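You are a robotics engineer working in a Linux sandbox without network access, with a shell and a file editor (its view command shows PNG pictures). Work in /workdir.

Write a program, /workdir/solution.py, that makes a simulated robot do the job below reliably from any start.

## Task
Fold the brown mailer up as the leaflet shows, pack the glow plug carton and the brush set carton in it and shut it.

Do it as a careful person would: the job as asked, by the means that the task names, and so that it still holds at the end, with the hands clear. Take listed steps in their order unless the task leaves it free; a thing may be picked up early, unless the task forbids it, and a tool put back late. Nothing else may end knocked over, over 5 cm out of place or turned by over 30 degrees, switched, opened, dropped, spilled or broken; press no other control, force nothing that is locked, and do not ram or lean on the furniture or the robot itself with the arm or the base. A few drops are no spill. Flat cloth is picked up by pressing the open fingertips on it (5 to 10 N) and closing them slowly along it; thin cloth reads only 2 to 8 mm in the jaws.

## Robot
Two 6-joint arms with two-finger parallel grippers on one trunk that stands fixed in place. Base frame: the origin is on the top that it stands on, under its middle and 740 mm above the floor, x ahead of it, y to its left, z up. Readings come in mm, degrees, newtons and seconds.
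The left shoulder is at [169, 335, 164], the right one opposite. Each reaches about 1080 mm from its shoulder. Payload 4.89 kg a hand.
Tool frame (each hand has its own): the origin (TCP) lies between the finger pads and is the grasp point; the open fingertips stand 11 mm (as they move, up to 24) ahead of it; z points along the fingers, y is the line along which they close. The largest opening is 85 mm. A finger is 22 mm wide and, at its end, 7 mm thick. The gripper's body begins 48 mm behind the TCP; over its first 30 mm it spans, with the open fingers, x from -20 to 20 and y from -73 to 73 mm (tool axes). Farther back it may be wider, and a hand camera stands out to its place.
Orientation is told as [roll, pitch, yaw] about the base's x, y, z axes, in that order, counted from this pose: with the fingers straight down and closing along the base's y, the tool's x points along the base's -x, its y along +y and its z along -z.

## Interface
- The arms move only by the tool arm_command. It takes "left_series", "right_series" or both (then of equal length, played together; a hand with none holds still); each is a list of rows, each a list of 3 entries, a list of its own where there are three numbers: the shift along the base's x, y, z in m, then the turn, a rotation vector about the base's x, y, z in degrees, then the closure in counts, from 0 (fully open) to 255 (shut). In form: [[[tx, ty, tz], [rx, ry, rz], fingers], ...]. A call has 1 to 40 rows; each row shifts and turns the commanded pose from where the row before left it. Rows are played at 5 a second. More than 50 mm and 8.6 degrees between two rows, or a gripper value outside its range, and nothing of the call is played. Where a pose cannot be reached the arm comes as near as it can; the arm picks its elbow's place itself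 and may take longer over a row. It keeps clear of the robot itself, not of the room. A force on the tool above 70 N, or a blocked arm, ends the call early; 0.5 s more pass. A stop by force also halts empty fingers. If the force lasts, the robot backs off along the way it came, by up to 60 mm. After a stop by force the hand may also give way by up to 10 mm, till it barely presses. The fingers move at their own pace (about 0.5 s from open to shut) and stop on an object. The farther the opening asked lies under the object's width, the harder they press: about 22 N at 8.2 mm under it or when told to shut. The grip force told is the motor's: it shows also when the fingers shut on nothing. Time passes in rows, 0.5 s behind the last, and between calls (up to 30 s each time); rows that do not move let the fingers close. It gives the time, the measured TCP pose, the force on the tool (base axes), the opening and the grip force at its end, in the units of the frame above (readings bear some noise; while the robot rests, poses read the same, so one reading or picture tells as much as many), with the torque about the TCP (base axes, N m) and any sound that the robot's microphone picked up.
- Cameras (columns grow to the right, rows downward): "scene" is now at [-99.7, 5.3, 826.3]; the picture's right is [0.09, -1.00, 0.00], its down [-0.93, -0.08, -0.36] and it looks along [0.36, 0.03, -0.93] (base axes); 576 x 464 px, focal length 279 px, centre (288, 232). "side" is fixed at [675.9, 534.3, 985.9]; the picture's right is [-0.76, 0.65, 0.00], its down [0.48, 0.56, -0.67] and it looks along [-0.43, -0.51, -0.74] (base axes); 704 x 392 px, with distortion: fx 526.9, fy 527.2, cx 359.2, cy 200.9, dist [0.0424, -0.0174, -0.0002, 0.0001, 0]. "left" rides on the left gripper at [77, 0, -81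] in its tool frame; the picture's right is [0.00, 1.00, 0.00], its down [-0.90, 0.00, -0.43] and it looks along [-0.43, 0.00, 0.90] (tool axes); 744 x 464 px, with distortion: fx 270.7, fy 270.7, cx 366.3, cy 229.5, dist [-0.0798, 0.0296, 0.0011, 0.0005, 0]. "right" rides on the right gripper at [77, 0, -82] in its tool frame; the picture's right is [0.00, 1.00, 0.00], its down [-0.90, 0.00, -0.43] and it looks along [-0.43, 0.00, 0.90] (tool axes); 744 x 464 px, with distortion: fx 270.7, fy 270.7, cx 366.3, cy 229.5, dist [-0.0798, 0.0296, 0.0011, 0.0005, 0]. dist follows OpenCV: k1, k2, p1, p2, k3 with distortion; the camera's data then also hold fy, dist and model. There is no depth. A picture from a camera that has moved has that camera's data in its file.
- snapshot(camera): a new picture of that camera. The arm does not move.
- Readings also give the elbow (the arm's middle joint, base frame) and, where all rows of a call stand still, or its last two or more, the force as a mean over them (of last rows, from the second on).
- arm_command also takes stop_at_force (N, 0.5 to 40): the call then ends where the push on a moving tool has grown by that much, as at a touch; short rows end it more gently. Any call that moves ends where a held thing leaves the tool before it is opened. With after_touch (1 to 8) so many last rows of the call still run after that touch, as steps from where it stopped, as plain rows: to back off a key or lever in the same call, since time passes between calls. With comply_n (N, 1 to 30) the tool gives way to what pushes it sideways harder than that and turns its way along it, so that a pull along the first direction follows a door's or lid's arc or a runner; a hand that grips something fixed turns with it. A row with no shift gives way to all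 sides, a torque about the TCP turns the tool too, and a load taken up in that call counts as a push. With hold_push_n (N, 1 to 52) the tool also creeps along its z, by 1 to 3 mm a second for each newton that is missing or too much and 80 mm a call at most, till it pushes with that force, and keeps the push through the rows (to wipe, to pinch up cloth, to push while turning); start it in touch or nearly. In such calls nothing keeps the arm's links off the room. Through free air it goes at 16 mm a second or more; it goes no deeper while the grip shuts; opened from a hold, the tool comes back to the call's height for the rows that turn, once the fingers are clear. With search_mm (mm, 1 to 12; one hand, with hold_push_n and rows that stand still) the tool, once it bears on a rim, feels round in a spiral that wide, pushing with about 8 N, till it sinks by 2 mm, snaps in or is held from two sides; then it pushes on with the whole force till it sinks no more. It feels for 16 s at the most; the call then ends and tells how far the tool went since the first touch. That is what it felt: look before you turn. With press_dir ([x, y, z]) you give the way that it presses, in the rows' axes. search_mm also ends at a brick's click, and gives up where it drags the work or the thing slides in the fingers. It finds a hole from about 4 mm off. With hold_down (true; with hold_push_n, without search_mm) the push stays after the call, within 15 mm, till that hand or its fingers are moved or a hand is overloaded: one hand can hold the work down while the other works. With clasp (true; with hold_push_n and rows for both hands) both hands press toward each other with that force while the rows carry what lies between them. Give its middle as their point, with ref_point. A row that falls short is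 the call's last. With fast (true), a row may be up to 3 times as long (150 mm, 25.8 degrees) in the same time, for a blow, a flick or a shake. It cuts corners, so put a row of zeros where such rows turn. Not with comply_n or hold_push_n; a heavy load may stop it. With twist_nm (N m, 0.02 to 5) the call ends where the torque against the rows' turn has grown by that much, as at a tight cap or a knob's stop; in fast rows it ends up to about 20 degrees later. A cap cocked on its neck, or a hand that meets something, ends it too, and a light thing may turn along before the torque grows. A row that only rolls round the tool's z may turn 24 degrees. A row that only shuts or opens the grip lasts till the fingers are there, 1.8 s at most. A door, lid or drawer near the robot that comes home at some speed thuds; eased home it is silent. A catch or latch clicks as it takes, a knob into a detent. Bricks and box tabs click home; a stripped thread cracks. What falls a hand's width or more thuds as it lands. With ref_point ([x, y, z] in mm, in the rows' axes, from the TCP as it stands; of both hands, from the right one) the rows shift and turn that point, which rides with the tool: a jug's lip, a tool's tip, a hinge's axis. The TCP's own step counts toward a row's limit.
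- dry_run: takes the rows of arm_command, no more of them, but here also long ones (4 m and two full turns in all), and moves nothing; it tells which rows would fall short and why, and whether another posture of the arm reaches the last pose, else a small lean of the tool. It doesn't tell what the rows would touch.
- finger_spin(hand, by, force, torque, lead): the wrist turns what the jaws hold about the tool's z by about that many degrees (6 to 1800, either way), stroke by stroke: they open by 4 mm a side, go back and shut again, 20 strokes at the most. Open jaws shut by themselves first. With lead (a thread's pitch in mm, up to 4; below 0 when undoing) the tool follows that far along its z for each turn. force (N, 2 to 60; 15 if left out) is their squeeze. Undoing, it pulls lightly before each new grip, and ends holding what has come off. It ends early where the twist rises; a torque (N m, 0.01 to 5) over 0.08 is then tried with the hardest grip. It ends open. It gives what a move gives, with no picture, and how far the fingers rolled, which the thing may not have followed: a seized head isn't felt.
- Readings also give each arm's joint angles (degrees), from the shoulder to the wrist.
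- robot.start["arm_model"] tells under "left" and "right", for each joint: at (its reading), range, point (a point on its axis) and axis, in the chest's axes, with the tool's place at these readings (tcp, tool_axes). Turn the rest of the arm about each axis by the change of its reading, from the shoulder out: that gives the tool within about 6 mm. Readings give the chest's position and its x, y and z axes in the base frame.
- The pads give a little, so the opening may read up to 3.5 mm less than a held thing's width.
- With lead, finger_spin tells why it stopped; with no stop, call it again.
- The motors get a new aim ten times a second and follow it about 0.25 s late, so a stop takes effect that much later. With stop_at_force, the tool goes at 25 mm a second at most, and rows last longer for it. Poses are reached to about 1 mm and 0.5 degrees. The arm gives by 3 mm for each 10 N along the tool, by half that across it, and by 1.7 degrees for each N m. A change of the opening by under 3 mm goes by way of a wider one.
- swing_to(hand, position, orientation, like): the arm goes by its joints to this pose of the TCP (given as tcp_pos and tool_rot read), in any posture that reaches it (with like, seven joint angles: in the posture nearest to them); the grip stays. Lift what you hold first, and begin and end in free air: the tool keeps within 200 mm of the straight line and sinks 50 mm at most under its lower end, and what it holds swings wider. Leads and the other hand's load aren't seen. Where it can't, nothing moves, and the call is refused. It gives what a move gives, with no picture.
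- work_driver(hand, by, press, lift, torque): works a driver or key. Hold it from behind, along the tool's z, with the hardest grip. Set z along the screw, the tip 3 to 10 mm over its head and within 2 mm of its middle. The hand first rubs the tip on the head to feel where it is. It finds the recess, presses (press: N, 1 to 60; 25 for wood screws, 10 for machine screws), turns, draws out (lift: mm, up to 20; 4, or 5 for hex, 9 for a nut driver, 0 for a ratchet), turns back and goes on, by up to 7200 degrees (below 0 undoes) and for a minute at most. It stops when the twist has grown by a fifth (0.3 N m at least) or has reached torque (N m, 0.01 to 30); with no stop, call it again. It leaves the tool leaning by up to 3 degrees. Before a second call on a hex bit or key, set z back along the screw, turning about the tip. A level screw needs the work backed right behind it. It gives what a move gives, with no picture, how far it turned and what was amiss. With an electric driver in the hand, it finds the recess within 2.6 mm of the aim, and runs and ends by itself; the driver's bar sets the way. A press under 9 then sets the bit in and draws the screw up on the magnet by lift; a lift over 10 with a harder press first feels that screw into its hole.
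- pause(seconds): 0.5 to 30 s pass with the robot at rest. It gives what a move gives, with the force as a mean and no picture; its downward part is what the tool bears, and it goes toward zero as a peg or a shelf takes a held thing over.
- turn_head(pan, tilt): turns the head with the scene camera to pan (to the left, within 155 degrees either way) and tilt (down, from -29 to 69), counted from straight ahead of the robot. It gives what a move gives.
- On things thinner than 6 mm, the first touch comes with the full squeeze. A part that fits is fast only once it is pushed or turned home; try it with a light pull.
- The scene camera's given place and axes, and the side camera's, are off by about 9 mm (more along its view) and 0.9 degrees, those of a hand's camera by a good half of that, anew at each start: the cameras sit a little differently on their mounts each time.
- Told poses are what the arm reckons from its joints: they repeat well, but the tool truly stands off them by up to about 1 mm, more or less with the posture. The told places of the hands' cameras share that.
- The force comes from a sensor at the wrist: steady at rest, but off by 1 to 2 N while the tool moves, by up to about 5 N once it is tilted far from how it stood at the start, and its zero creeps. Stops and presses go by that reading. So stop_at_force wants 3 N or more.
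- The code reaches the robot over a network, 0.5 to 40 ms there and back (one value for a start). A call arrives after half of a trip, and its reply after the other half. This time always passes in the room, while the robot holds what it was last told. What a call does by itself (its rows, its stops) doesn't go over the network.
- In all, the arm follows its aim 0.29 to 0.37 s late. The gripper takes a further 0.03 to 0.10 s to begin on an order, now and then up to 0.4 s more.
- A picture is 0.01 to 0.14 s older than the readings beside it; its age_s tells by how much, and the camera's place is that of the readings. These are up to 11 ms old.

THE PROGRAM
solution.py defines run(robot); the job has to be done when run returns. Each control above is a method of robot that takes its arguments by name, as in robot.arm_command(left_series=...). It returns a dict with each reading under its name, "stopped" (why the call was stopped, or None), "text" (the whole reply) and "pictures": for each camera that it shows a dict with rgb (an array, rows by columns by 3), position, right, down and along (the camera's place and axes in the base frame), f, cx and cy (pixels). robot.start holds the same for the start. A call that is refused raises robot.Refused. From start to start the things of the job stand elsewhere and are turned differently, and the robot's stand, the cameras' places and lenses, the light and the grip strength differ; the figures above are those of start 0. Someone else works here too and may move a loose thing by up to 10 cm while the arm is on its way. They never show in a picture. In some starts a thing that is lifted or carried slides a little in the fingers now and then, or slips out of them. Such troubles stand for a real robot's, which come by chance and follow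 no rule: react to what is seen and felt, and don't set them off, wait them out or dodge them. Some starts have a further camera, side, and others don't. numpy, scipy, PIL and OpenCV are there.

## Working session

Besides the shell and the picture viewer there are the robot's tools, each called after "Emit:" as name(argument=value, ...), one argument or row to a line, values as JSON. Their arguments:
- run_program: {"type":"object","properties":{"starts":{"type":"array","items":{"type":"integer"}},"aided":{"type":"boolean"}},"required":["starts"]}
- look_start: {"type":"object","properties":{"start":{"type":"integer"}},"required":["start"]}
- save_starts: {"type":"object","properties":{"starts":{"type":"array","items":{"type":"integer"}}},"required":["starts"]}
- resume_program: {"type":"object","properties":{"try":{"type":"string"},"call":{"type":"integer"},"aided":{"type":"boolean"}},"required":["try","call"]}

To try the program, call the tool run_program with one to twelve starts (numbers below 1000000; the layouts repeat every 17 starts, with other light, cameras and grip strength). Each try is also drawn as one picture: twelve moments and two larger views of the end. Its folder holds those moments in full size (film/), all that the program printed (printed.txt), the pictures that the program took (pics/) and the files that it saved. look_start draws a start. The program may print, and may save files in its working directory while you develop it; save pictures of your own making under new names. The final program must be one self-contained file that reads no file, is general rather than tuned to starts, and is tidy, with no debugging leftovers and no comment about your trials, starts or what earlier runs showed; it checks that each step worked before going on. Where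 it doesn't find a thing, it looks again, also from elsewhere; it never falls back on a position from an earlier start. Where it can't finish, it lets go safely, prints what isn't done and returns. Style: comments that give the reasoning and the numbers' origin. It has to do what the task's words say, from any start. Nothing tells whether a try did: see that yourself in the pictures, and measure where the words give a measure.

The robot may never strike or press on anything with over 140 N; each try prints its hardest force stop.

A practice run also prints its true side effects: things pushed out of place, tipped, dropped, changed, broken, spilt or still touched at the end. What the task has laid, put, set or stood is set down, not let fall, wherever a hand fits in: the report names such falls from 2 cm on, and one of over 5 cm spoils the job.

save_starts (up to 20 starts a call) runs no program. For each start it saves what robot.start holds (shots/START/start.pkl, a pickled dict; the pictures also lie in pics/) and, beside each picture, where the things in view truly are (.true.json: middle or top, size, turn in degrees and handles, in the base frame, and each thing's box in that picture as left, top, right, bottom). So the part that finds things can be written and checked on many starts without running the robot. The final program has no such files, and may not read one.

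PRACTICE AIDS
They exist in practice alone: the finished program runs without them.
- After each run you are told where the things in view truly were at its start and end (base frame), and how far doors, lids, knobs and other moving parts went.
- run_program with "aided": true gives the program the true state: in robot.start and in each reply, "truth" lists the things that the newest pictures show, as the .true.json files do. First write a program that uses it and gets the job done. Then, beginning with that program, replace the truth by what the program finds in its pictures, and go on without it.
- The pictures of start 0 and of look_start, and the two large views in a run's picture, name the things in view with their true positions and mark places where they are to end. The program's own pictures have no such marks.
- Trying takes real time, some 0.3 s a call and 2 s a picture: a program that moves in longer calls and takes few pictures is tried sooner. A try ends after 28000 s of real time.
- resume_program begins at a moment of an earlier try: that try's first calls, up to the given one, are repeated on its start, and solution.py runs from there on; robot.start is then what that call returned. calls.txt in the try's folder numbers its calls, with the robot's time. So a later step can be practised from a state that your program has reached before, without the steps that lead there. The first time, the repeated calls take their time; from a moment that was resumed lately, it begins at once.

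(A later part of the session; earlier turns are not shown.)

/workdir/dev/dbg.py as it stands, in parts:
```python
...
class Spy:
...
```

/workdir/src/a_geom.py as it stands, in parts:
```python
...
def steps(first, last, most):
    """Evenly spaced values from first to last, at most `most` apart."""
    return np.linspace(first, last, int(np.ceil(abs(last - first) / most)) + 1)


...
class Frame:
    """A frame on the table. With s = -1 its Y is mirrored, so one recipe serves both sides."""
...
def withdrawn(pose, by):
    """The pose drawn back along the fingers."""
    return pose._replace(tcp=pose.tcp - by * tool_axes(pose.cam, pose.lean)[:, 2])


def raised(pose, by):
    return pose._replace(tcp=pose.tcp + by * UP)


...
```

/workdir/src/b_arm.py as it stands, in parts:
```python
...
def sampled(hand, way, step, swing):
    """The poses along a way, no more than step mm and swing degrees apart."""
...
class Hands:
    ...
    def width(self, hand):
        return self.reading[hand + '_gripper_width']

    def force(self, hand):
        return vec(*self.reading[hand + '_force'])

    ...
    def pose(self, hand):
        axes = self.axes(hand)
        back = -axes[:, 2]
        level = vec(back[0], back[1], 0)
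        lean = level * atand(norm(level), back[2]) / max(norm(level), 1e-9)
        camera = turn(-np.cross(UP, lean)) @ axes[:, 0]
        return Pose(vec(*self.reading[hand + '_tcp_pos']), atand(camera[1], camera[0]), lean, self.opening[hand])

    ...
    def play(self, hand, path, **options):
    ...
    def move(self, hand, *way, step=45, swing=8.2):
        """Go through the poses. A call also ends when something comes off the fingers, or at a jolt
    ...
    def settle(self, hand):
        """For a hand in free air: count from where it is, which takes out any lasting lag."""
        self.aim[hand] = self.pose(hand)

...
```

Emit:
run_program(
  starts=[0,4,12,14],
  aided=true,
)

```text
start 0: the program crashed; ended at 304 s after 166 calls; force stops 1, the hardest at 70 N; side effects: post box right inner is still touched; picture: runs/065_start0/film.png
truly, at the start (base frame, mm): brown mailer middle [277.0, 49.0, 2.0], turned 80.0 degrees; glow plug carton middle [171.0, -321.0, 9.0], turned -67.0 degrees; brown mailer inside top [273.0, 49.0, 3.0], turned 80.0 degrees; brush set carton middle [103.0, 297.0, 10.0], turned 42.0 degrees; brown mailer left front ear middle [340.0, -76.0, 2.0], turned to -0.0 degrees (shut 90.0, open 0.0); brown mailer front wall middle [362.0, 33.0, 2.0], turned to 0.0 degrees (shut 90.0, open 0.0); brown mailer left outer wall middle [254.0, -73.0, 2.0], turned to -0.0 degrees (shut 90.0, open 0.0)
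truly, at the end (base frame, mm): brown mailer middle [239.0, -125.0, 2.0], turned 100.0 degrees; glow plug carton middle [339.0, 551.0, 9.0], turned 60.0 degrees; brown mailer inside top [235.0, -126.0, 3.0], turned 100.0 degrees; brush set carton middle [341.0, 390.0, 10.0], turned -160.0 degrees; brown mailer right inner wall middle [207.0, 67.0, 1.0], turned to 0.4 degrees (shut 90.0, open 0.0); brown mailer right wall top middle [213.0, 32.0, 2.0], turned to -0.4 degrees (shut 90.0, open 0.0); brown mailer right outer wall middle [218.0, -3.0, 2.0], turned to -0.0 degrees (shut 90.0, open 0.0); brown mailer right front ear middle [281.0, -6.0, 32.0], turned to -12.0 degrees (shut 90.0, open 0.0); brown mailer tuck flap middle [-10.0, -167.0, 2.0], turned to 0.0 degrees (shut 90.0, open 0.0); brown mailer right back ear middle [137.0, -30.0, 2.0], turned to 0.2 degrees (shut 90.0, open 0.0); brown mailer lid middle [70.0, -154.0, 2.0], turned to -0.0 degrees (shut 90.0, open 0.0); brown mailer left lid wing middle [87.0, -256.0, 2.0], turned to 0.2 degrees (shut 90.0, open 0.0); brown mailer right lid wing middle [53.0, -52.0, 2.0], turned to 0.1 degrees (shut 90.0, open 0.0); brown mailer front wall middle [295.0, -116.0, 34.0], turned to 85.4 degrees (shut 90.0, open 0.0); leaflet middle [-202.0, -19.0, 133.0], turned 85.0 degrees; brown mailer back wall middle [154.0, -140.0, 2.0], turned to 0.0 degrees (shut 90.0, open 0.0)
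truly, parts that move: brown mailer left front ear turns from 90 (shut) to 0 (open) degrees: -0 at the start, -27.9 to -0 on the way, -12 at the end; brown mailer front wall turns from 90 (shut) to 0 (open) degrees: 0 at the start, 0 to 146.9 on the way, 85.4 at the end; brown mailer left outer wall turns from 90 (shut) to 0 (open) degrees: -0 at the start, -0 to 0.2 on the way, 0 at the end; brown mailer right inner wall turns from 90 (shut) to 0 (open) degrees: 0 at the start, 0 to 0.4 on the way, 0.4 at the end; brown mailer right wall top turns from 90 (shut) to 0 (open) degrees: 0 at the start, -0.4 to 0 on the way, -0.4 at the end; brown mailer right outer wall turns from 90 (shut) to 0 (open) degrees: -0 at the start, -0 to 0.1 on the way, -0 at the end; brown mailer right back ear turns from 90 (shut) to 0 (open) degrees: 0 at the start, 0 to 0.2 on the way, 0.2 at the end; brown mailer right front ear turns from 90 (shut) to 0 (open) degrees: -0 at the start, -27.9 to -0 on the way, -12 at the end
uck_edge_needs Way(margin=np.float64(25.0), hand='right', s=-1, option=(42, 0)) [ 234. -125.  190.]
#146 265s r13 tip[289.8 -41.4  11.6] F[ 0.7 -0.   0.7] w0.0 oF[0.3 0.2 2.9] el150 j7 79 stopped in row 6 (left hand): the force on the tool passed its limit at 70 N (the readings are from after the stop)
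#157 scene fe+=-12 front=85 fe-=-12 at[239.0, -125.0, 2.0] 190 tilt0
back_needs Way(margin=np.float64(12.733808120963204), hand='right', s=1, option=(-205, 90)) [ 239. -125.  190.]
mishap: the fingers did not close on the card
Traceback (most recent call last):
  File "/workdir/src/f_job.py", line 308, in persist
    if not advance():
           ~~~~~~~^^
  File "/workdir/src/f_job.py", line 298, in next_wall
    self.square_back()
    ~~~~~~~~~~~~~~~~^^
  File "/workdir/src/f_job.py", line 256, in square_back
    r = 24 + 1.5 - self.pinch(hand, way) @ tool_axes(way[-1].cam, way[-1].lean)[:, 2]
                   ~~~~~~~~~~^^^^^^^^^^^
  File "/workdir/src/f_job.py", line 122, in pinch
    raise Trouble('the fingers did not close on the card')
dbg.Trouble: the fingers did not close on the card

During handling of the above exception, another exception occurred:

Traceback (most recent call last):
  File "solution.py", line 9, in run
    j.persist(j.next_wall,8)
    ~~~~~~~~~^^^^^^^^^^^^^^^
  File "/workdir/src/f_job.py", line 314, in persist
    self.clear_hands()
    ~~~~~~~~~~~~~~~~^^
  File "/workdir/src/f_job.py", line 91, in clear_hands
    hands.move(hand, pose, withdrawn(pose, 90), step=20)
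    ~~~~~~~~~~^^^^^^^^^^^^^^^^^^^^^^^^^^^^^^^^^^^^^^^^^^
  File "/workdir/src/b_arm.py", line 154, in move
    stopped = self.play(hand, part)
  File "/workdir/src/b_arm.py", line 136, in play
    self.reading = self.robot.arm_command(**self.series(hand, path), **options)
                   ~~~~~~~~~~~~~~~~~~~~~~^^^^^^^^^^^^^^^^^^^^^^^^^^^^^^^^^^^^^^
  File "/workdir/dev/dbg.py", line 23, in arm_command
    r=s.robot.arm_command(**kw); s.n+=1; ex=extra(r['text']).replace('; the commanded pose is now the measured one','')
Refused: -10 is not a number from 0 to 255

start 4: the program ran to its end; ended at 420 s after 197 calls; force stops 3, the hardest at 70 N; side effects: none; picture: runs/065_start4/film.png
truly, at the start (base frame, mm): brown mailer middle [242.0, 14.0, 2.0], turned 114.0 degrees; glow plug carton middle [21.0, -252.0, 9.0], turned -81.0 degrees; brown mailer inside top [238.0, 13.0, 3.0], turned 114.0 degrees; brush set carton middle [99.0, 272.0, 10.0], turned 163.0 degrees
truly, at the end (base frame, mm): brown mailer middle [186.0, -87.0, 2.0], turned -19.0 degrees; glow plug carton middle [321.0, 591.0, 9.0], turned 60.0 degrees; brown mailer inside top [187.0, -83.0, 3.0], turned -19.0 degrees; brush set carton middle [339.0, -550.0, 10.0], turned -60.0 degrees; brown mailer right front ear middle [271.0, -181.0, 32.0], turned to -11.0 degrees (shut 90.0, open 0.0); brown mailer front wall middle [168.0, -141.0, 34.0], turned to 84.0 degrees (shut 90.0, open 0.0); brown mailer right lid wing middle [305.0, -59.0, 119.0], turned to 0.1 degrees (shut 90.0, open 0.0); brown mailer tuck flap middle [205.0, -31.0, 198.0], turned to 23.4 degrees (shut 90.0, open 0.0); brown mailer lid middle [207.0, -26.0, 119.0], turned to 1.5 degrees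 (shut 90.0, open 0.0); brown mailer right outer wall middle [303.0, -127.0, 2.0], turned to 0.1 degrees (shut 90.0, open 0.0); brown mailer back wall middle [205.0, -33.0, 34.0], turned to 84.1 degrees (shut 90.0, open 0.0); brown mailer right back ear middle [311.0, -66.0, 32.0], turned to -7.3 degrees (shut 90.0, open 0.0); brown mailer right wall top middle [337.0, -138.0, 2.0], turned to -0.8 degrees (shut 90.0, open 0.0); brown mailer left front ear middle [61.0, -110.0, 32.0], turned to -11.0 degrees (shut 90.0, open 0.0); brown mailer left lid wing middle [109.0, 7.0, 118.0], turned to 0.3 degrees (shut 90.0, open 0.0); brown mailer right inner wall middle [370.0, -150.0, 2.0], turned to 0.7 degrees (shut 90.0, open 0.0)
truly, parts that move: brown mailer right front ear turns from 90 (shut) to 0 (open) degrees: -0 at the start, -26.9 to -0 on the way, -11 at the end; brown mailer right inner wall turns from 90 (shut) to 0 (open) degrees: 0 at the start, 0 to 3.1 on the way, 0.7 at the end; brown mailer right wall top turns from 90 (shut) to 0 (open) degrees: 0 at the start, -0.9 to 2 on the way, -0.8 at the end; brown mailer right outer wall turns from 90 (shut) to 0 (open) degrees: -0 at the start, -4.9 to 0.3 on the way, 0.1 at the end; brown mailer front wall turns from 90 (shut) to 0 (open) degrees: 0 at the start, 0 to 146.2 on the way, 84 at the end; brown mailer right back ear turns from 90 (shut) to 0 (open) degrees: 0 at the start, -21.4 to 0.3 on the way, -7.3 at the end; brown mailer left inner wall turns from 90 (shut) to 0 (open) degrees: 0 at the start, 0 to 0 on the way, -0 at the end; brown mailer left wall top turns from 90 (shut) to 0 (open) degrees: 0 at the start, -0.1 to 0 on the way, -0.1 at the end
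option=(42, 0)) [197. -54.  70.]
#115 230s l13 tip[281.  -43.2  36.3] F[-0.3 -0.   0.6] w0.0 oF[0.6 0.3 1.6] el144 j7 -99 stopped in row 10 (right hand): the force on the tool passed its limit at 70 N (the readings are from after the stop)
#125 scene fe-=-11 front=84 fe+=-11 at[191.0, -68.0, 2.0] 70 tilt0
tuck_edge_needs Way(margin=np.float64(25.0), hand='left', s=1, option=(0, 0)) [191. -68.  70.]
#134 272s l13 tip[286.3  -0.9  29.2] F[ 0.3 -0.6  0.1] w0.0 oF[0.4 0.9 1.2] el149 j7 -96 stopped in row 9 (right hand): the force on the tool passed its limit at 70 N (the readings are from after the stop)
#144 scene fe-=-11 front=84 fe+=-11 at[188.0, -78.0, 2.0] 70 tilt0
tuck_edge_needs Way(margin=np.float64(25.0), hand='left', s=1, option=(0, 0)) [188. -78.  70.]
#147 296s r4 tip[20.4 -0.2  3.8] F[-0.1  0.5  0.8] w0.0 oF[ 0.1 -0.7  0.3] el143 j7 68 stopped in row 4 (right hand): the force on the tool passed its limit at 70 N (the readings are from after the stop)
mishap: the right arm was stopped: stopped in row 4 (right hand): the force on the tool passed its limit at 70 N (the readings are from after the stop); the commanded pose is now the measured one
#151 scene fe-=-11 front=84 fe+=-11 at[188.0, -79.0, 2.0] 70 tilt0
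tuck_edge_needs Way(margin=np.float64(25.0), hand='left', s=-1, option=(0, 0)) [188. -79.  70.]
#168 scene fe-=-11 tuck=24 front=84 fe+=-11 at[187.0, -82.0, 2.0] 70 tilt0
back_needs Way(margin=np.float64(16.466819998406805), hand='left', s=1, option=(-175, 90)) [187. -82.  70.]
#175 367s l17 tip[-18.5   0.2 184.2] F[ 2.2  0.2 -1.1] w2.9 oF[-2.2  5.2 33.3] el95 j7 48 left hand out of reach, approached as far as the arm can: row 17 (row 17: the arm would meet the other arm; short by 7.0 mm and 1.0 degrees)
#177 scene tuck=-12 fe-=-11 lid=6 front=84 back=109 fe+=-11 at[187.0, -83.0, 2.0] 70 tilt0
#180 scene fe-=-11 tuck=6 front=84 back=55 at[187.0, -82.0, 2.0] 70 tilt0
#186 scene back=146 front=84 be-=-21 fe-=-11 be+=-21 at[186.0, -87.0, 2.0] 71 tilt0
#194 scene fe-=-11 tuck=23 front=84 be-=-7 back=84 fe+=-11 at[186.0, -87.0, 2.0] 71 tilt0
slide Way(margin=np.float64(20.34801365634671), hand='left', s=-1, option=(58,)) [[186.0, -87.0, 71.0], [270.0, -18.0, 50.0]]
#197 420s l1 tip[-61.4 -59.3 128.7] F[ 0.5 -0.2 -0.1] w38.0 oF[-0.3 -0.4  1.7] el92 j7 -135 left hand out of reach, approached as far as the arm can: row 1 (row 1: the arm would meet the other arm; short by 38.0 mm and 0.0 degrees)
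TROUBLE the left arm finds no way to where it should go

start 12: the program ran to its end; ended at 412 s after 202 calls; force stops 0; side effects: none; picture: runs/065_start12/film.png
truly, at the start (base frame, mm): brown mailer middle [168.0, 50.0, 2.0], turned -101.0 degrees; glow plug carton middle [295.0, 311.0, 9.0], turned -126.0 degrees; brown mailer inside top [172.0, 50.0, 3.0], turned -101.0 degrees; brush set carton middle [22.0, -226.0, 10.0], turned -38.0 degrees; leaflet middle [571.0, 148.0, 133.0], turned -87.0 degrees; pen pot middle [710.0, 500.0, 49.0], turned -90.0 degrees; brown mailer tuck flap middle [416.0, 2.0, 2.0], turned to -0.0 degrees (shut 90.0, open 0.0); brown mailer lid middle [337.0, 18.0, 2.0], turned to -0.0 degrees (shut 90.0, open 0.0); brown mailer right lid wing middle [317.0, -84.0, 2.0], turned to 0.0 degrees (shut 90.0, open 0.0); brown mailer left lid wing middle [356.0, 119.0, 2.0], turned to 0.0 degrees (shut 90.0, open 0.0); brown mailer left inner wall middle [206.0, 241.0, 2.0], turned to 0.0 degrees (shut 90.0, open 0.0); notebook middle [660.0, -320.0, 7.0], turned -102.0 degrees
truly, at the end (base frame, mm): brown mailer middle [169.0, 52.0, 2.0], turned -101.0 degrees; glow plug carton middle [359.0, -510.0, 9.0], turned 140.0 degrees; brown mailer inside top [173.0, 52.0, 3.0], turned -101.0 degrees; brush set carton middle [360.0, 510.0, 10.0], turned -140.0 degrees; brown mailer left inner wall middle [206.0, 243.0, 2.0], turned to -0.0 degrees (shut 90.0, open 0.0); brown mailer left wall top middle [199.0, 209.0, 2.0], turned to 0.0 degrees (shut 90.0, open 0.0); brown mailer left back ear middle [274.0, 146.0, 2.0], turned to 0.0 degrees (shut 90.0, open 0.0); brown mailer left outer wall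 middle [192.0, 174.0, 2.0], turned to 0.0 degrees (shut 90.0, open 0.0); brown mailer left lid wing middle [357.0, 121.0, 2.0], turned to 0.0 degrees (shut 90.0, open 0.0); brown mailer left front ear middle [106.0, 178.0, 2.0], turned to 0.1 degrees (shut 90.0, open 0.0); leaflet middle [572.0, 148.0, 133.0], turned -87.0 degrees; brown mailer right lid wing middle [318.0, -82.0, 2.0], turned to 0.0 degrees (shut 90.0, open 0.0); brown mailer right inner wall middle [132.0, -139.0, 2.0], turned to -0.0 degrees (shut 90.0, open 0.0); brown mailer right back ear middle [231.0, -73.0, 2.0], turned to 0.1 degrees (shut 90.0, open 0.0); brown mailer right wall top middle [139.0, -104.0, 2.0], turned to -0.0 degrees (shut 90.0, open 0.0); brown mailer back wall middle [254.0, 36.0, 2.0], turned to 0.0 degrees (shut 90.0, open 0.0)
truly, parts that move: brown mailer tuck flap turns from 90 (shut) to 0 (open) degrees: -0 at the start, -0 to 73.7 on the way, 38.7 at the end; brown mailer lid turns from 90 (shut) to 0 (open) degrees: -0 at the start, -0.1 to 0.3 on the way, -0 at the end; brown mailer right lid wing turns from 90 (shut) to 0 (open) degrees: 0 at the start, 0 to 0.1 on the way, 0 at the end; brown mailer left lid wing turns from 90 (shut) to 0 (open) degrees: 0 at the start, 0 to 0 on the way, 0 at the end; brown mailer left inner wall turns from 90 (shut) to 0 (open) degrees: 0 at the start, 0 to 0 on the way, -0 at the end; brown mailer left wall top turns from 90 (shut) to 0 (open) degrees: 0 at the start, 0 to 0 on the way, 0 at the end; brown mailer left back ear turns from 90 (shut) to 0 (open) degrees: 0 at the start, 0 to 0 on the way, 0 at the end; brown mailer left outer wall turns from 90 (shut) to 0 (open) degrees: -0 at the start, -0 to 0.1 on the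 way, 0 at the end
#2 scene  at[168.0, 50.0, 2.0] -11 tilt0
#7 scene  at[168.0, 50.0, 2.0] -11 tilt0
#8 left  at[168.0, 50.0, 2.0] -11 tilt0
#9 right  at[168.0, 50.0, 2.0] -11 tilt0
#10 scene  at[168.0, 50.0, 2.0] -11 tilt0
grasp glow plug carton [ 295.  311. -126.] right [430. 420. 380.] (0, 0) 24.0
park [ 360. -510.  140.]
#27 scene  at[168.0, 50.0, 2.0] -11 tilt0
grasp brush set carton [  22. -226.  -38.] left [ 272.2 -723.1  380. ] (0, 0) 23.0
park [360. 510. 220.]
#45 scene  at[168.0, 50.0, 2.0] -11 tilt0
tuck_edge_needs Way(margin=np.float64(25.0), hand='left', s=-1, option=(42, 0)) [168.  50. -11.]
#62 scene  at[167.0, 51.0, 2.0] -11 tilt0
tuck_edge_needs Way(margin=np.float64(25.0), hand='left', s=-1, option=(42, 0)) [167.  51. -11.]
mishap: the edge of the tuck was not felt
#82 scene  at[168.0, 52.0, 2.0] -11 tilt0
tuck_edge_needs Way(margin=np.float64(25.0), hand='right', s=-1, option=(42, 0)) [168.  52. -11.]
mishap: the edge of the tuck was not felt
#102 scene  at[168.0, 52.0, 2.0] -11 tilt0
tuck_edge_needs Way(margin=np.float64(25.0), hand='left', s=-1, option=(42, 180)) [168.  52. -11.]
mishap: the edge of the tuck was not felt
#122 scene  at[168.0, 52.0, 2.0] -11 tilt0
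tuck_edge_needs Way(margin=np.float64(25.0), hand='right', s=-1, option=(42, 180)) [168.  52. -11.]
mishap: the edge of the tuck was not felt
#142 scene  at[168.0, 52.0, 2.0] -11 tilt0
tuck_edge_needs Way(margin=np.float64(25.0), hand='left', s=1, option=(-42, 0)) [168.  52. -11.]
mishap: the edge of the tuck was not felt
#162 scene  at[168.0, 52.0, 2.0] -11 tilt0
tuck_edge_needs Way(margin=np.float64(25.0), hand='right', s=1, option=(-42, 0)) [168.  52. -11.]
mishap: the edge of the tuck was not felt
#182 scene  at[169.0, 52.0, 2.0] -11 tilt0
tuck_edge_needs Way(margin=np.float64(25.0), hand='left', s=1, option=(-42, 180)) [169.  52. -11.]
mishap: the edge of the tuck was not felt
#202 scene  at[169.0, 52.0, 2.0] -11 tilt0
TROUBLE too many attempts failed

start 14: the program ran to its end; ended at 350 s after 163 calls; force stops 7, the hardest at 70 N; side effects: none; picture: runs/065_start14/film.png
truly, at the start (base frame, mm): brown mailer middle [119.0, -154.0, 2.0], turned -103.0 degrees; glow plug carton middle [140.0, 260.0, 9.0], turned -116.0 degrees; brown mailer inside top [123.0, -155.0, 3.0], turned -103.0 degrees; brush set carton middle [289.0, -406.0, 10.0], turned -130.0 degrees; leaflet middle [519.0, -133.0, 133.0], turned -99.0 degrees; brown mailer left lid wing middle [309.0, -90.0, 2.0], turned to 0.0 degrees (shut 90.0, open 0.0); brown mailer tuck flap middle [365.0, -209.0, 2.0], turned to -0.0 degrees (shut 90.0, open 0.0); pen pot middle [710.0, 300.0, 49.0], turned -90.0 degrees
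truly, at the end (base frame, mm): brown mailer middle [192.0, 66.0, 2.0], turned -50.0 degrees; glow plug carton middle [360.0, -509.0, 9.0], turned 140.0 degrees; brown mailer inside top [195.0, 68.0, 3.0], turned -50.0 degrees; brush set carton middle [289.0, -406.0, 10.0], turned -130.0 degrees; brown mailer left lid wing middle [256.0, 255.0, 2.0], turned to 0.4 degrees (shut 90.0, open 0.0); brown mailer tuck flap middle [384.0, 227.0, 12.0], turned to 21.2 degrees (shut 90.0, open 0.0); brown mailer lid middle [323.0, 176.0, 2.0], turned to 0.0 degrees (shut 90.0, open 0.0); brown mailer left back ear middle [185.0, 206.0, 2.0], turned to 0.7 degrees (shut 90.0, open 0.0); leaflet middle [519.0, -133.0, 133.0], turned -99.0 degrees; brown mailer back wall middle [258.0, 121.0, 2.0], turned to 0.0 degrees (shut 90.0, open 0.0); brown mailer right inner wall middle [317.0, -83.0, 2.0], turned to 0.0 degrees (shut 90.0, open 0.0); brown mailer right lid wing middle [390.0, 97.0, 2.0], turned to 0.1 degrees (shut 90.0, open 0.0); brown mailer left outer wall middle [112.0, 160.0, 2.0], turned to 0.0 degrees (shut 90.0, open 0.0); brown mailer left wall top middle [89.0, 188.0, 2.0], turned to 0.0 degrees (shut 90.0, open 0.0); brown mailer right front ear middle [204.0, -70.0, 21.0], turned to 0.2 degrees (shut 90.0, open 0.0); brown mailer left inner wall middle [67.0, 215.0, 2.0], turned to -0.0 degrees (shut 90.0, open 0.0)
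truly, parts that move: brown mailer left lid wing turns from 90 (shut) to 0 (open) degrees: 0 at the start, 0 to 0.4 on the way, 0.4 at the end; brown mailer tuck flap turns from 90 (shut) to 0 (open) degrees: -0 at the start, -0 to 40.5 on the way, 21.2 at the end; brown mailer right lid wing turns from 90 (shut) to 0 (open) degrees: 0 at the start, 0 to 0.1 on the way, 0.1 at the end; brown mailer right back ear turns from 90 (shut) to 0 (open) degrees: 0 at the start, 0 to 0.6 on the way, 0.5 at the end; brown mailer lid turns from 90 (shut) to 0 (open) degrees: -0 at the start, -0.5 to 8.9 on the way, 0 at the end; brown mailer back wall turns from 90 (shut) to 0 (open) degrees: -0 at the start, -0 to 6.3 on the way, 0 at the end; brown mailer right outer wall turns from 90 (shut) to 0 (open) degrees: -0 at the start, -0 to 0.1 on the way, 0 at the end; brown mailer right wall top turns from 90 (shut) to 0 (open) degrees: 0 at the start, -0.1 to 0 on the way, -0 at the end
ts limit at 70 N (the readings are from after the stop)
mishap: the right arm was stopped: stopped in row 4 (right hand): the force on the tool passed its limit at 70 N (the readings are from after the stop); the commanded pose is now the measured one
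#80 scene  at[51.0, -113.0, 2.0] -7 tilt0
tuck_edge_needs Way(margin=np.float64(22.385461325988132), hand='left', s=-1, option=(0, 180)) [  51. -113.   -7.]
#83 166s r4 tip[20.5 -1.1  2.9] F[-0.4 -0.   1.5] w0.0 oF[-0.2 -0.   1.2] el152 j7 -17 stopped in row 4 (right hand): the force on the tool passed its limit at 70 N (the readings are from after the stop)
mishap: the right arm was stopped: stopped in row 4 (right hand): the force on the tool passed its limit at 70 N (the readings are from after the stop); the commanded pose is now the measured one
#87 scene  at[51.0, -114.0, 2.0] -7 tilt0
tuck_edge_needs Way(margin=np.float64(9.574259326259877), hand='left', s=-1, option=(-42, 0)) [  51. -114.   -7.]
#90 181s r4 tip[20.2 42.   2.6] F[-0.4 -0.3  2.5] w0.0 oF[-1.   0.1  1.3] el146 j7 -15 stopped in row 4 (right hand): the force on the tool passed its limit at 70 N (the readings are from after the stop)
mishap: the right arm was stopped: stopped in row 4 (right hand): the force on the tool passed its limit at 70 N (the readings are from after the stop); the commanded pose is now the measured one
#94 scene  at[51.0, -114.0, 2.0] -7 tilt0
tuck_edge_needs Way(margin=np.float64(9.574259326259877), hand='left', s=-1, option=(-42, 180)) [  51. -114.   -7.]
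#103 209s l13 tip[277.7  41.5  39. ] F[ 0.5 -0.  -0.1] w0.0 oF[ 0.9 -1.   4. ] el101 j7 40 stopped in row 10 (right hand): the force on the tool passed its limit at 70 N (the readings are from after the stop)
#113 scene  at[32.0, -113.0, 2.0] -6 tilt0
tuck_edge_needs Way(margin=np.float64(23.25625521368309), hand='left', s=-1, option=(0, 0)) [  32. -113.   -6.]
#122 250s l4 tip[293.1  -1.6   1.5] F[-0.2 -0.2 -0.4] w0.0 oF[-1.8  0.8  1. ] el102 j7 -133 stopped in row 3 (right hand): the force on the tool passed its limit at 70 N (the readings are from after the stop)
#135 scene tuck=21 at[25.0, -112.0, 2.0] -6 tilt0
slide Way(margin=np.float64(25.0), hand='left', s=1, option=(0,)) [[25.0, -112.0, -6.0], [216.0, 90.0, 40.0]]
#144 scene tuck=21 at[190.0, 65.0, 2.0] 40 tilt0
front_edge_needs Way(margin=np.float64(20.315886556855915), hand='right', s=1, option=(-58, 0)) [190.  65.  40.]
#163 scene tuck=21 at[192.0, 66.0, 2.0] 40 tilt0
TROUBLE too many attempts failed
```

```bash
cd /workdir; grep -v dry_run runs/065_start14/log.txt | cut -c1-150 | sed -n 32,75p; echo; grep -v dry_run runs/065_start4/log.txt | cut -c1-150 | sed -n '/^#8[0-9] /,/^#117/p'
```

```text
#42 73s l4 tip[292.8  -0.2   0.8] F[12.9 -0.6  3.1] w0.0 oF[-3.6 -4.5 21.5] el98 j7 44 
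#43 75s l13 tip[284.9   0.3  30.3] F[-0.7 -0.6 -0.1] w0.0 oF[ 0.2 -2.3  4.5] el94 j7 42 stopped in row 9 (right hand): the force on the tool passed it
#44 76s r1 tip[18.   0.6  2.3] F[-5.3 -2.9 21.6] w0.0 oF[-0.5 -0.9  0.1] el152 j7 -21 
#45 78s l8 tip[247.6  -0.8  49.1] F[ 0.6 -0.5  0.2] w0.0 oF[-5.3 -3.3 21.6] el92 j7 40 
#46 pause {'seconds': 2}
#47 82s l5 tip[288.5  -0.4  97. ] F[-0.1 -0.5 -0.2] w0.0 oF[-5.6 -2.9 21.5] el87 j7 40 
#49 86s l18 tip[174.6 455.6 280.1] F[-1.   0.5  1.5] w0.0 oF[-5.2 -2.8 22.1] el122 j7 40 
#50 88s r3 tip[ 10.4  -0.2 102.2] F[-0.1  0.1 -1.2] w0.0 oF[-0.1  0.4  1.3] el142 j7 -20 
#52 94s r27 tip[ 252.  -171.3  279.7] F[-1.  -1.1 -0.4] w0.0 oF[-0.7  0.3  1.7] el122 j7 40 
#53 scene  at[59.0, -113.0, 2.0] -7 tilt0
#55 100s r27 tip[ 12.    0.3 102.9] F[-0.4  0.6 -0.5] w0.0 oF[-0.8  0.6  1.1] el142 j7 -17 
#56 101s r4 tip[18.9  1.1  2.5] F[-2.5 -4.6 21.8] w0.0 oF[-0.9  0.6  1.1] el152 j7 -19 
#58 110s l40 tip[302.5   0.4 100.2] F[ 0.3 -0.6  0. ] w0.0 oF[-2.2 -3.8 22. ] el92 j7 -137 
#59 112s l5 tip[302.9   0.3  11.7] F[ 0.7 -1.   0.8] w0.0 oF[-2.2 -4.  22. ] el97 j7 -137 
#60 114s l6 tip[302.9   0.2   0.6] F[-0.3 -0.5  2.5] w0.0 oF[-2.2 -4.  21.9] el98 j7 -137 
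#61 115s l6 tip[293.7   0.8   0.4] F[ 9.8 -0.4  1.4] w0.0 oF[-2.  -4.  21.8] el99 j7 -136 
#62 117s l4 tip[293.4   0.9   0.5] F[12.2  0.2  1.8] w0.0 oF[-3.2 -3.5 21.8] el99 j7 -136 
#63 119s l13 tip[289.4   1.2  22.6] F[-0.1 -0.4  0. ] w0.0 oF[-0.5 -0.3 -0.3] el96 j7 -137 stopped in row 7 (right hand): the force on the tool passed
#64 120s r1 tip[17.   1.2  2.4] F[-9.4 -3.8 24.3] w0.0 oF[-0.2  0.1 -0.3] el152 j7 -19 
#65 122s l9 tip[247.8  -0.3  47.3] F[ 0.5 -0.6  0.3] w0.0 oF[-8.8 -3.7 24.1] el93 j7 -138 
#66 pause {'seconds': 2}
#67 126s l5 tip[288.3   0.2  96.5] F[-0.2 -0.6 -0.2] w0.0 oF[-8.4 -3.8 24.1] el89 j7 -139 
#69 135s l40 tip[186.5 456.2 279.8] F[-0.3  0.2  1.2] w0.0 oF[-6.9 -3.6 24. ] el122 j7 40 
#70 136s r3 tip[ 11.3   0.8 102.3] F[ 0.   0.  -1.2] w0.0 oF[-1.   0.5  1.3] el142 j7 -18 
#72 142s r27 tip[ 263.9 -171.5  280. ] F[-1.9 -1.4 -0.2] w0.0 oF[-0.7  0.   0.9] el122 j7 40 
#73 scene  at[51.0, -112.0, 2.0] -7 tilt0
#75 148s r27 tip[ 13.   -0.1 103.1] F[-0.8 -0.4 -0.8] w0.0 oF[-0.6  0.1  0.9] el142 j7 -16 
#76 150s r4 tip[20.2 -0.1  3.2] F[-0.4 -0.   0.2] w0.0 oF[-1.   0.5  1. ] el151 j7 -17 stopped in row 4 (right hand): the force on the tool passed its
#77 152s r6 tip[13.8  0.6 92.7] F[-0.3 -0.2 -1.4] w0.0 oF[-1.5 -0.1  0.6] el143 j7 -16 
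#79 158s r27 tip[ 273.  -173.4  280. ] F[-1.7 -0.9 -0.5] w0.0 oF[-0.5 -0.1  1.8] el122 j7 40 
#80 scene  at[51.0, -113.0, 2.0] -7 tilt0
#82 164s r27 tip[ 14.   -0.9 102.8] F[-0.2 -0.4 -0.6] w0.0 oF[-0.6 -0.1  1. ] el142 j7 -16 
#83 166s r4 tip[20.5 -1.1  2.9] F[-0.4 -0.   1.5] w0.0 oF[-0.2 -0.   1.2] el152 j7 -17 stopped in row 4 (right hand): the force on the tool passed its
#84 168s r6 tip[14.5 -0.8 92.9] F[-0.7 -0.7 -1.1] w0.0 oF[-0.4  0.1  1.4] el143 j7 -16 
#86 174s r27 tip[ 271.2 -172.   279.9] F[-1.8 -0.5  0.4] w0.0 oF[-0.3  0.7  1.1] el122 j7 39 
#87 scene  at[51.0, -114.0, 2.0] -7 tilt0
#89 180s r27 tip[ 13.7  42.7 102.6] F[-0.3  0.2 -0.6] w0.0 oF[-1.3  0.4  1.1] el137 j7 -14 
#90 181s r4 tip[20.2 42.   2.6] F[-0.4 -0.3  2.5] w0.0 oF[-1.   0.1  1.3] el146 j7 -15 stopped in row 4 (right hand): the force on the tool passed its
#91 183s r6 tip[14.2 41.8 92.4] F[-0.8 -0.3 -0.6] w0.0 oF[-1.   0.5  1.2] el138 j7 -14 
#93 189s r27 tip[ 271.1 -169.3  280.2] F[-1.7 -0.9 -0.1] w0.0 oF[-1.5  0.1  0.7] el122 j7 39 
#94 scene  at[51.0, -114.0, 2.0] -7 tilt0
#96 196s r27 tip[ 13.7  42.3 103.7] F[-0.1 -0.5 -0.4] w0.0 oF[-0.7 -0.1  1.3] el137 j7 -14 
#97 197s r4 tip[20.9 42.4  2.3] F[-3.4 -6.4 22.9] w0.0 oF[-0.8  0.5  1.3] el146 j7 -15 
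#99 201s l18 tip[300.4  42.1  99.9] F[ 0.1 -0.2 -0.1] w0.0 oF[-1.7 -5.5 22. ] el99 j7 41 

#80 scene front=38 at[242.0, 15.0, 2.0] 204 tilt0
#82 147s l15 tip[ 35.2 -61.5 102.6] F[-0.4 -0.6  0. ] w75.1 oF[0.1 1.  1.9] el133 j7 78 
#83 149s l4 tip[ 25.  -61.3   3.8] F[ 2.3 -2.4 24.4] w78.0 oF[-0.1  1.1  1.7] el140 j7 77 
#85 156s r31 tip[-158.9   71.    93.4] F[ 1.  -1.  -0.8] w0.0 oF[ 2.2 -2.4 23.8] el97 j7 -82 
#86 157s r2 tip[-135.5   61.3    7. ] F[ 0.6 -0.6 -0.7] w0.0 oF[ 1.9 -2.4 24.3] el105 j7 -81 
#87 161s r15 tip[-16.4  60.9  32.4] F[-8.2 -2.2 10.2] w0.0 oF[ 2.3 -2.4 23.9] el122 j7 -78 
#88 pause {'seconds': 6}
#89 scene fe+=-27 front=146 fe-=-27 at[241.0, 14.0, 2.0] 203 tilt0
#90 169s r6 tip[-99.8  65.8 102.6] F[ 0.4 -0.7 -0.5] w0.0 oF[ 2.6 -2.2 23.8] el106 j7 -81 
#92 176s r31 tip[ 74.7 326.3 281.5] F[0.1 0.4 2.3] w0.0 oF[ 2.3 -2.6 24.1] el122 j7 40 
#93 177s l3 tip[ 26.5 -61.8  27.6] F[-0.7 -0.4 -0.8] w74.0 oF[0.2 0.6 2.6] el139 j7 77 stopped in row 3 (left hand): the held thing left the tool
#94 178s l3 tip[ 34.6 -61.1 102.5] F[-0.  -0.5 -0.3] w74.0 oF[ 0.2 -0.1  1.8] el133 j7 78 
#96 182s l15 tip[-172.4 -254.8  280.5] F[-0.1  0.9 -0.1] w0.0 oF[-0.4  1.1  2. ] el122 j7 40 
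#97 scene fe-=-11 fe+=-11 front=85 at[242.0, 14.0, 2.0] 203 tilt0
#99 190s l13 tip[-61.7  26.   89.7] F[-0.2 -0.2  0.2] w38.0 oF[-0.2  1.2  2.1] el120 j7 152 
#100 194s l9 tip[-56.1  25.9  25.4] F[ 0.5 -0.3  1.4] w2.9 oF[-0.1  0.9  2. ] el124 j7 153 
#101 198s l20 tip[124.6  68.5  26.1] F[-0.1 -0.2 -0.6] w2.9 oF[0.2 1.  2.5] el113 j7 47 
#102 199s l1 tip[124.8  68.5  25. ] F[ 0.  -0.4  0.1] w2.9 oF[0.5 1.  2.3] el113 j7 47 
#103 201s l5 tip[129.2  72.9  95.1] F[ 0.4 -0.3 -0.7] w30.0 oF[0.4 0.6 2.7] el108 j7 48 
#105 206s l20 tip[-171.1 -255.5  280.8] F[-0.1  0.5  0.9] w0.0 oF[0.4 0.8 2.2] el122 j7 40 
#106 scene fe-=-11 front=85 fe+=-11 at[197.0, -54.0, 2.0] 70 tilt0
#108 214s r36 tip[ 14.3 -41.9 103.8] F[-0.7  0.8  0.3] w0.0 oF[ 0.2 -0.8  0.5] el132 j7 -117 
#109 215s r4 tip[ 21.2 -41.8   3.1] F[-6.3  2.5 22.1] w0.0 oF[ 0.2 -0.9  0.4] el139 j7 -116 
#111 222s l30 tip[301.2 -42.1 100.7] F[0.  0.2 0.1] w0.0 oF[-5.7  2.4 21.9] el137 j7 -96 
#112 223s l5 tip[300.9 -42.   12.6] F[0.2 0.2 0.5] w0.0 oF[-5.6  2.1 21.8] el145 j7 -96 
#113 225s l6 tip[301.2 -42.2  -0. ] F[ 0.5 -0.5  0. ] w0.0 oF[-5.7  2.2 21.5] el146 j7 -96 
#114 227s l6 tip[293.9 -42.5   0.6] F[13.4  1.   0. ] w0.0 oF[-6.2  1.8 21.9] el145 j7 -94 
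#115 230s l13 tip[281.  -43.2  36.3] F[-0.3 -0.   0.6] w0.0 oF[0.6 0.3 1.6] el144 j7 -99 stopped in row 10 (right hand): the force on the tool passed 
#116 230s r1 tip[ 20.5 -41.6   3.2] F[-2.6  3.7 23.7] w0.0 oF[-0.1  0.1  0.1] el139 j7 -116 
#117 232s l7 tip[248.9 -41.6  49.5] F[ 0.2 -0.2  0. ] w0.0 oF[-2.7  3.7 23.2] el143 j7 -99 
```

```bash
cd /workdir; cp solution.py /tmp/chain_solution.py; cat > solution.py <<'E'
import sys; sys.path.insert(0,'/workdir/dev')
from dbg import *
def run(robot):
    robot=Spy(robot); H=Hands(robot); f=Frame(51,-113,-7,-1); h='right'
    def at(w,lean,cam=90): return f.tip((20,0,CARD),cam,w,lean)
    H.move(h,H.pose(h)._replace(tcp=vec(200,-200,330)),withdrawn(at(0,(-4,0)),200),withdrawn(at(0,(-4,0)),30))
    for w,lean in ((0,(-4,0)),(0,(0,0)),(0,(4,0)),(0,(0,10)),(0,(0,-10)),(12,(0,0)),(12,(0,8)),(40,(0,0)),(40,(0,8))):
        p=at(w,lean); out=[]
        for k in range(4):
            H.settle(h); H.play(h,sampled(h,[H.aim[h],withdrawn(p,15),withdrawn(p,15)],45,8))
            st=H.play(h,[withdrawn(p,4),raised(p,-8)]+[raised(p,-8)]*12)
            out.append('X' if st else round(H.force(h)[2]))
            H.play(h,[withdrawn(p,15)])
        print(w,lean,out,H.width(h))
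E
```

```text
(no output)
```

Emit:
resume_program(
  try="065_start14",
  call=73,
  aided=true,
)

```text
start 14: the program ran to its end; ended at 300 s after 109 calls; force stops 17, the hardest at 70 N; side effects: none; picture: runs/066_start14/film.png
truly, at the start (base frame, mm): brown mailer middle [119.0, -154.0, 2.0], turned -103.0 degrees; glow plug carton middle [140.0, 260.0, 9.0], turned -116.0 degrees; brown mailer inside top [123.0, -155.0, 3.0], turned -103.0 degrees; brush set carton middle [289.0, -406.0, 10.0], turned -130.0 degrees; leaflet middle [519.0, -133.0, 133.0], turned -99.0 degrees; brown mailer left lid wing middle [309.0, -90.0, 2.0], turned to 0.0 degrees (shut 90.0, open 0.0); brown mailer tuck flap middle [365.0, -209.0, 2.0], turned to -0.0 degrees (shut 90.0, open 0.0); pen pot middle [710.0, 300.0, 49.0], turned -90.0 degrees
truly, at the end (base frame, mm): brown mailer middle [51.0, -117.0, 2.0], turned -97.0 degrees; glow plug carton middle [360.0, -509.0, 9.0], turned 140.0 degrees; brown mailer inside top [55.0, -118.0, 3.0], turned -97.0 degrees; brush set carton middle [289.0, -406.0, 10.0], turned -130.0 degrees; brown mailer back wall middle [137.0, -127.0, 2.0], turned to 0.0 degrees (shut 90.0, open 0.0); brown mailer front wall middle [-35.0, -107.0, 2.0], turned to 0.4 degrees (shut 90.0, open 0.0); brown mailer right outer wall middle [36.0, -240.0, 2.0], turned to 0.2 degrees (shut 90.0, open 0.0); brown mailer left outer wall middle [65.0, 5.0, 2.0], turned to 0.1 degrees (shut 90.0, open 0.0); brown mailer right back ear middle [122.0, -238.0, 2.0], turned to 0.5 degrees (shut 90.0, open 0.0); brown mailer left back ear middle [148.0, -17.0, 2.0], turned to 0.2 degrees (shut 90.0, open 0.0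); brown mailer lid middle [221.0, -137.0, 2.0], turned to -0.1 degrees (shut 90.0, open 0.0); brown mailer right front ear middle [-47.0, -218.0, 2.0], turned to 0.2 degrees (shut 90.0, open 0.0); brown mailer left front ear middle [-21.0, 3.0, 2.0], turned to 0.2 degrees (shut 90.0, open 0.0); brown mailer right wall top middle [32.0, -276.0, 2.0], turned to -0.1 degrees (shut 90.0, open 0.0); brown mailer left wall top middle [69.0, 41.0, 2.0], turned to -0.1 degrees (shut 90.0, open 0.0); brown mailer right lid wing middle [209.0, -240.0, 2.0], turned to 0.0 degrees (shut 90.0, open 0.0)
truly, parts that move: brown mailer left lid wing turns from 90 (shut) to 0 (open) degrees: 0 at the start, 0 to 0.1 on the way, 0.1 at the end; brown mailer tuck flap turns from 90 (shut) to 0 (open) degrees: -0 at the start, -0 to 1.1 on the way, 1 at the end; brown mailer right lid wing turns from 90 (shut) to 0 (open) degrees: 0 at the start, 0 to 0 on the way, 0 at the end; brown mailer right back ear turns from 90 (shut) to 0 (open) degrees: 0 at the start, 0 to 0.6 on the way, 0.5 at the end; brown mailer lid turns from 90 (shut) to 0 (open) degrees: -0 at the start, -0.1 to 0.1 on the way, -0.1 at the end; brown mailer back wall turns from 90 (shut) to 0 (open) degrees: -0 at the start, -0 to -0 on the way, 0 at the end; brown mailer right outer wall turns from 90 (shut) to 0 (open) degrees: -0 at the start, -0 to 0.2 on the way, 0.2 at the end; brown mailer right wall top turns from 90 (shut) to 0 (open) degrees: 0 at the start, -0.1 to 0 on the way, -0.1 at the end
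 F[-1.4 -1.3  2.4] w0.0 oF[-1.1  1.   0.9] el159 j7 -25 right hand out of reach, approached as far as the arm can: row 2 (row 2: the arm would meet the robot's body; short by 9.0 mm and 0.0 degrees)
#45 205s r14 tip[20.6 -2.1  4.7] F[-1.1 -0.5  0. ] w0.0 oF[-0.8  0.5  0.4] el159 j7 -25 right hand out of reach, approached as far as the arm can: row 2 (row 2: the arm would meet the robot's body; short by 9.0 mm and 0.0 degrees)
#48 208s r14 tip[19.3 -1.5  4.5] F[-3.4 -1.3  7. ] w0.0 oF[-0.6  0.2  1.1] el159 j7 -25 right hand out of reach, approached as far as the arm can: row 2 (row 2: the arm would meet the robot's body; short by 7.0 mm and 0.0 degrees)
0 (0, 10) [10, 2, 0, 7] 0.0
0 (0, -10) [29, 28, 28, 27] 0.0
#66 238s r14 tip[20.1 -0.1  2.8] F[-0.1 -0.4  0.7] w12.0 oF[-0.3  0.2  1.1] el151 j7 -21 stopped in row 4 (right hand): the force on the tool passed its limit at 70 N (the readings are from after the stop)
#69 241s r14 tip[20.3 -0.5  2.9] F[-0.5  1.3  1.1] w12.0 oF[0.1 0.4 0.5] el151 j7 -21 stopped in row 4 (right hand): the force on the tool passed its limit at 70 N (the readings are from after the stop)
#72 244s r14 tip[20.3 -0.9  3. ] F[0.1 0.  0.4] w12.0 oF[-0.6  0.4  0.7] el152 j7 -21 stopped in row 4 (right hand): the force on the tool passed its limit at 70 N (the readings are from after the stop)
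12 (0, 0) [23, 'X', 'X', 'X'] 12.0
#75 247s r14 tip[21.1 -0.4  4.5] F[-1.6  0.7  0.5] w13.7 oF[-0.6  0.   1.1] el158 j7 -24 stopped in row 4 (right hand): the force on the tool passed its limit at 70 N (the readings are from after the stop)
#78 250s r14 tip[20.1 -1.7  4.4] F[-1.4 -0.4  0.8] w12.9 oF[-0.7  0.2  0.5] el158 j7 -24 stopped in row 3 (right hand): the force on the tool passed its limit at 70 N (the readings are from after the stop)
#81 253s r14 tip[20.4 -1.1  4.5] F[-0.7  0.1  1.3] w12.9 oF[-0.8  0.2  1. ] el157 j7 -24 stopped in row 4 (right hand): the force on the tool passed its limit at 70 N (the readings are from after the stop)
#84 257s r14 tip[20.3 -0.1  4.2] F[-1.1 -0.   2.7] w11.5 oF[-0.3  0.6  1. ] el157 j7 -23 stopped in row 7 (right hand): the force on the tool passed its limit at 70 N (the readings are from after the stop)
12 (0, 8) ['X', 'X', 'X', 'X'] 12.0
40 (0, 0) [20, 22, 22, 21] 40.0
#105 294s r14 tip[20.1 -1.   4. ] F[-1.2 -2.3  4.2] w39.5 oF[-0.2  0.4  0.5] el158 j7 -24 stopped in row 4 (right hand): the force on the tool passed its limit at 70 N (the readings are from after the stop)
40 (0, 8) [27, 30, 'X', 28] 43.1
```

```bash
cd /workdir; grep -v '^#' runs/066_start14/printed.txt; grep -c "70 N" runs/066_start14/log.txt; head -12 runs/066_start14/log.txt | cut -c1-170; grep -l "passed its limit" runs/*/log.txt | wc -l; for r in 057 058 059 060 061 062 063 064 065; do for d in runs/${r}_*; do [ -f $d/log.txt ] && echo $d $(grep -c "passed its limit" $d/log.txt); done; done | awk '$2>0'
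```

```text
0 (-4, 0) [23, 'X', 'X', 'X'] 0.0
0 (0, 0) ['X', 'X', 24, 'X'] 0.0
0 (4, 0) [24, 22, 22, 'X'] 0.0
0 (0, 10) [10, 2, 0, 7] 0.0
0 (0, -10) [29, 28, 28, 27] 0.0
12 (0, 0) [23, 'X', 'X', 'X'] 12.0
12 (0, 8) ['X', 'X', 'X', 'X'] 12.0
40 (0, 0) [20, 22, 22, 21] 40.0
40 (0, 8) [27, 30, 'X', 28] 43.1
15
#1 149s r30 tip[17.2 -2.4 33.3] F[-0.5  0.3 -0.7] w0.0 oF[-0.6  0.3  0.9] el149 j7 -17 
#2 150s r2 tip[19.  -1.  18.3] F[-0.3 -0.4 -0.4] w0.0 oF[-0.9  0.6  0.6] el150 j7 -17 
#3 153s r14 tip[20.7 -0.2  2.4] F[-1.9 -6.9 22.6] w0.0 oF[-1.5  0.   0.9] el151 j7 -17 
#4 154s r1 tip[19.8 -0.3 18. ] F[-0.6 -0.2 -0.6] w0.0 oF[-1.2  0.3  0.7] el150 j7 -17 
#5 155s r2 tip[18.7 -0.3 18. ] F[-0.7 -0.2 -1.4] w0.0 oF[-0.7  0.3  1.2] el150 j7 -17 
#6 156s r14 tip[20.  -0.8  3. ] F[-0.2 -0.7  0.3] w0.0 oF[-0.1  0.3  1.3] el152 j7 -17 stopped in row 4 (right hand): the force on the tool passed its limit at 70 N (the 
#7 157s r1 tip[18.7 -1.1 17.9] F[-1.1 -0.  -0.8] w0.0 oF[-0.2 -0.1  0.9] el150 j7 -17 
#8 158s r2 tip[19.5 -1.  17.9] F[-0.9  0.3 -0.9] w0.0 oF[-0.5 -0.1  1.1] el150 j7 -17 
#9 159s r14 tip[20.5 -0.9  2.9] F[ 0.1 -1.   1.6] w0.0 oF[-0.1 -0.   1.3] el151 j7 -17 stopped in row 4 (right hand): the force on the tool passed its limit at 70 N (the 
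#10 160s r1 tip[19.4 -1.2 17.7] F[-0.6 -0.3 -1. ] w0.0 oF[-0.2  0.3  0.9] el150 j7 -17 
#11 161s r2 tip[19.4 -1.2 17.7] F[-0.3 -0.  -0.7] w0.0 oF[-0.7  0.3  0.6] el150 j7 -17 
#12 162s r14 tip[19.7 -1.1  2.8] F[-0.4 -0.1  1.4] w0.0 oF[-0.9 -0.1  0.7] el151 j7 -17 stopped in row 4 (right hand): the force on the tool passed its limit at 70 N (the
9
runs/057_start12 1
runs/064_start4 1
runs/065_start0 1
runs/065_start14 7
runs/065_start4 3
```

```bash
cd /workdir; cat > solution.py <<'E'
import sys; sys.path.insert(0,'/workdir/dev')
from dbg import *
def run(robot):
    robot=Spy(robot); robot.say=lambda l,s=False: print(l,file=robot.log,flush=True); H=Hands(robot); f=Frame(51,-113,-7,-1); h='right'
    def at(w,lean,cam=90): return f.tip((20,0,CARD),cam,w,lean)
    H.move(h,H.pose(h)._replace(tcp=vec(200,-200,330)),withdrawn(at(0,(-4,0)),200),withdrawn(at(0,(-4,0)),30))
    for w,lean,cam,mode in ((0,(-4,0),70,'f'),(0,(-4,0),45,'f'),(0,(-4,0),90,'slow'),(0,(-4,0),90,'push'),(0,(-4,0),90,'light'),(0,(-12,0),90,'f'),(0,(-8,-8),90,'f'),(70,(0,0),90,'f'),(70,(0,-6),90,'f')):
        p=at(w,lean,cam); out=[]
        for k in range(5):
            H.settle(h); H.play(h,sampled(h,[H.aim[h],withdrawn(p,15),withdrawn(p,15)],45,8))
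            if mode=='f': st=H.play(h,[withdrawn(p,4),raised(p,-8)]+[raised(p,-8)]*12)
            if mode=='light': st=H.play(h,[withdrawn(p,4),raised(p,-4.5)]+[raised(p,-4.5)]*12)
            if mode=='slow': st=H.play(h,[raised(p,z) for z in steps(4,-8,1)]+[raised(p,-8)]*12)
            if mode=='push': H.play(h,[withdrawn(p,2)]); st=H.play(h,[withdrawn(p,2)]*12,hold_push_n=24,hold_down=True)
            out.append('X' if st else round(H.force(h)[2]))
            H.settle(h); H.play(h,[withdrawn(p,15)])
        print(w,lean,cam,mode,out,H.width(h))
E
```

```text
(no output)
```

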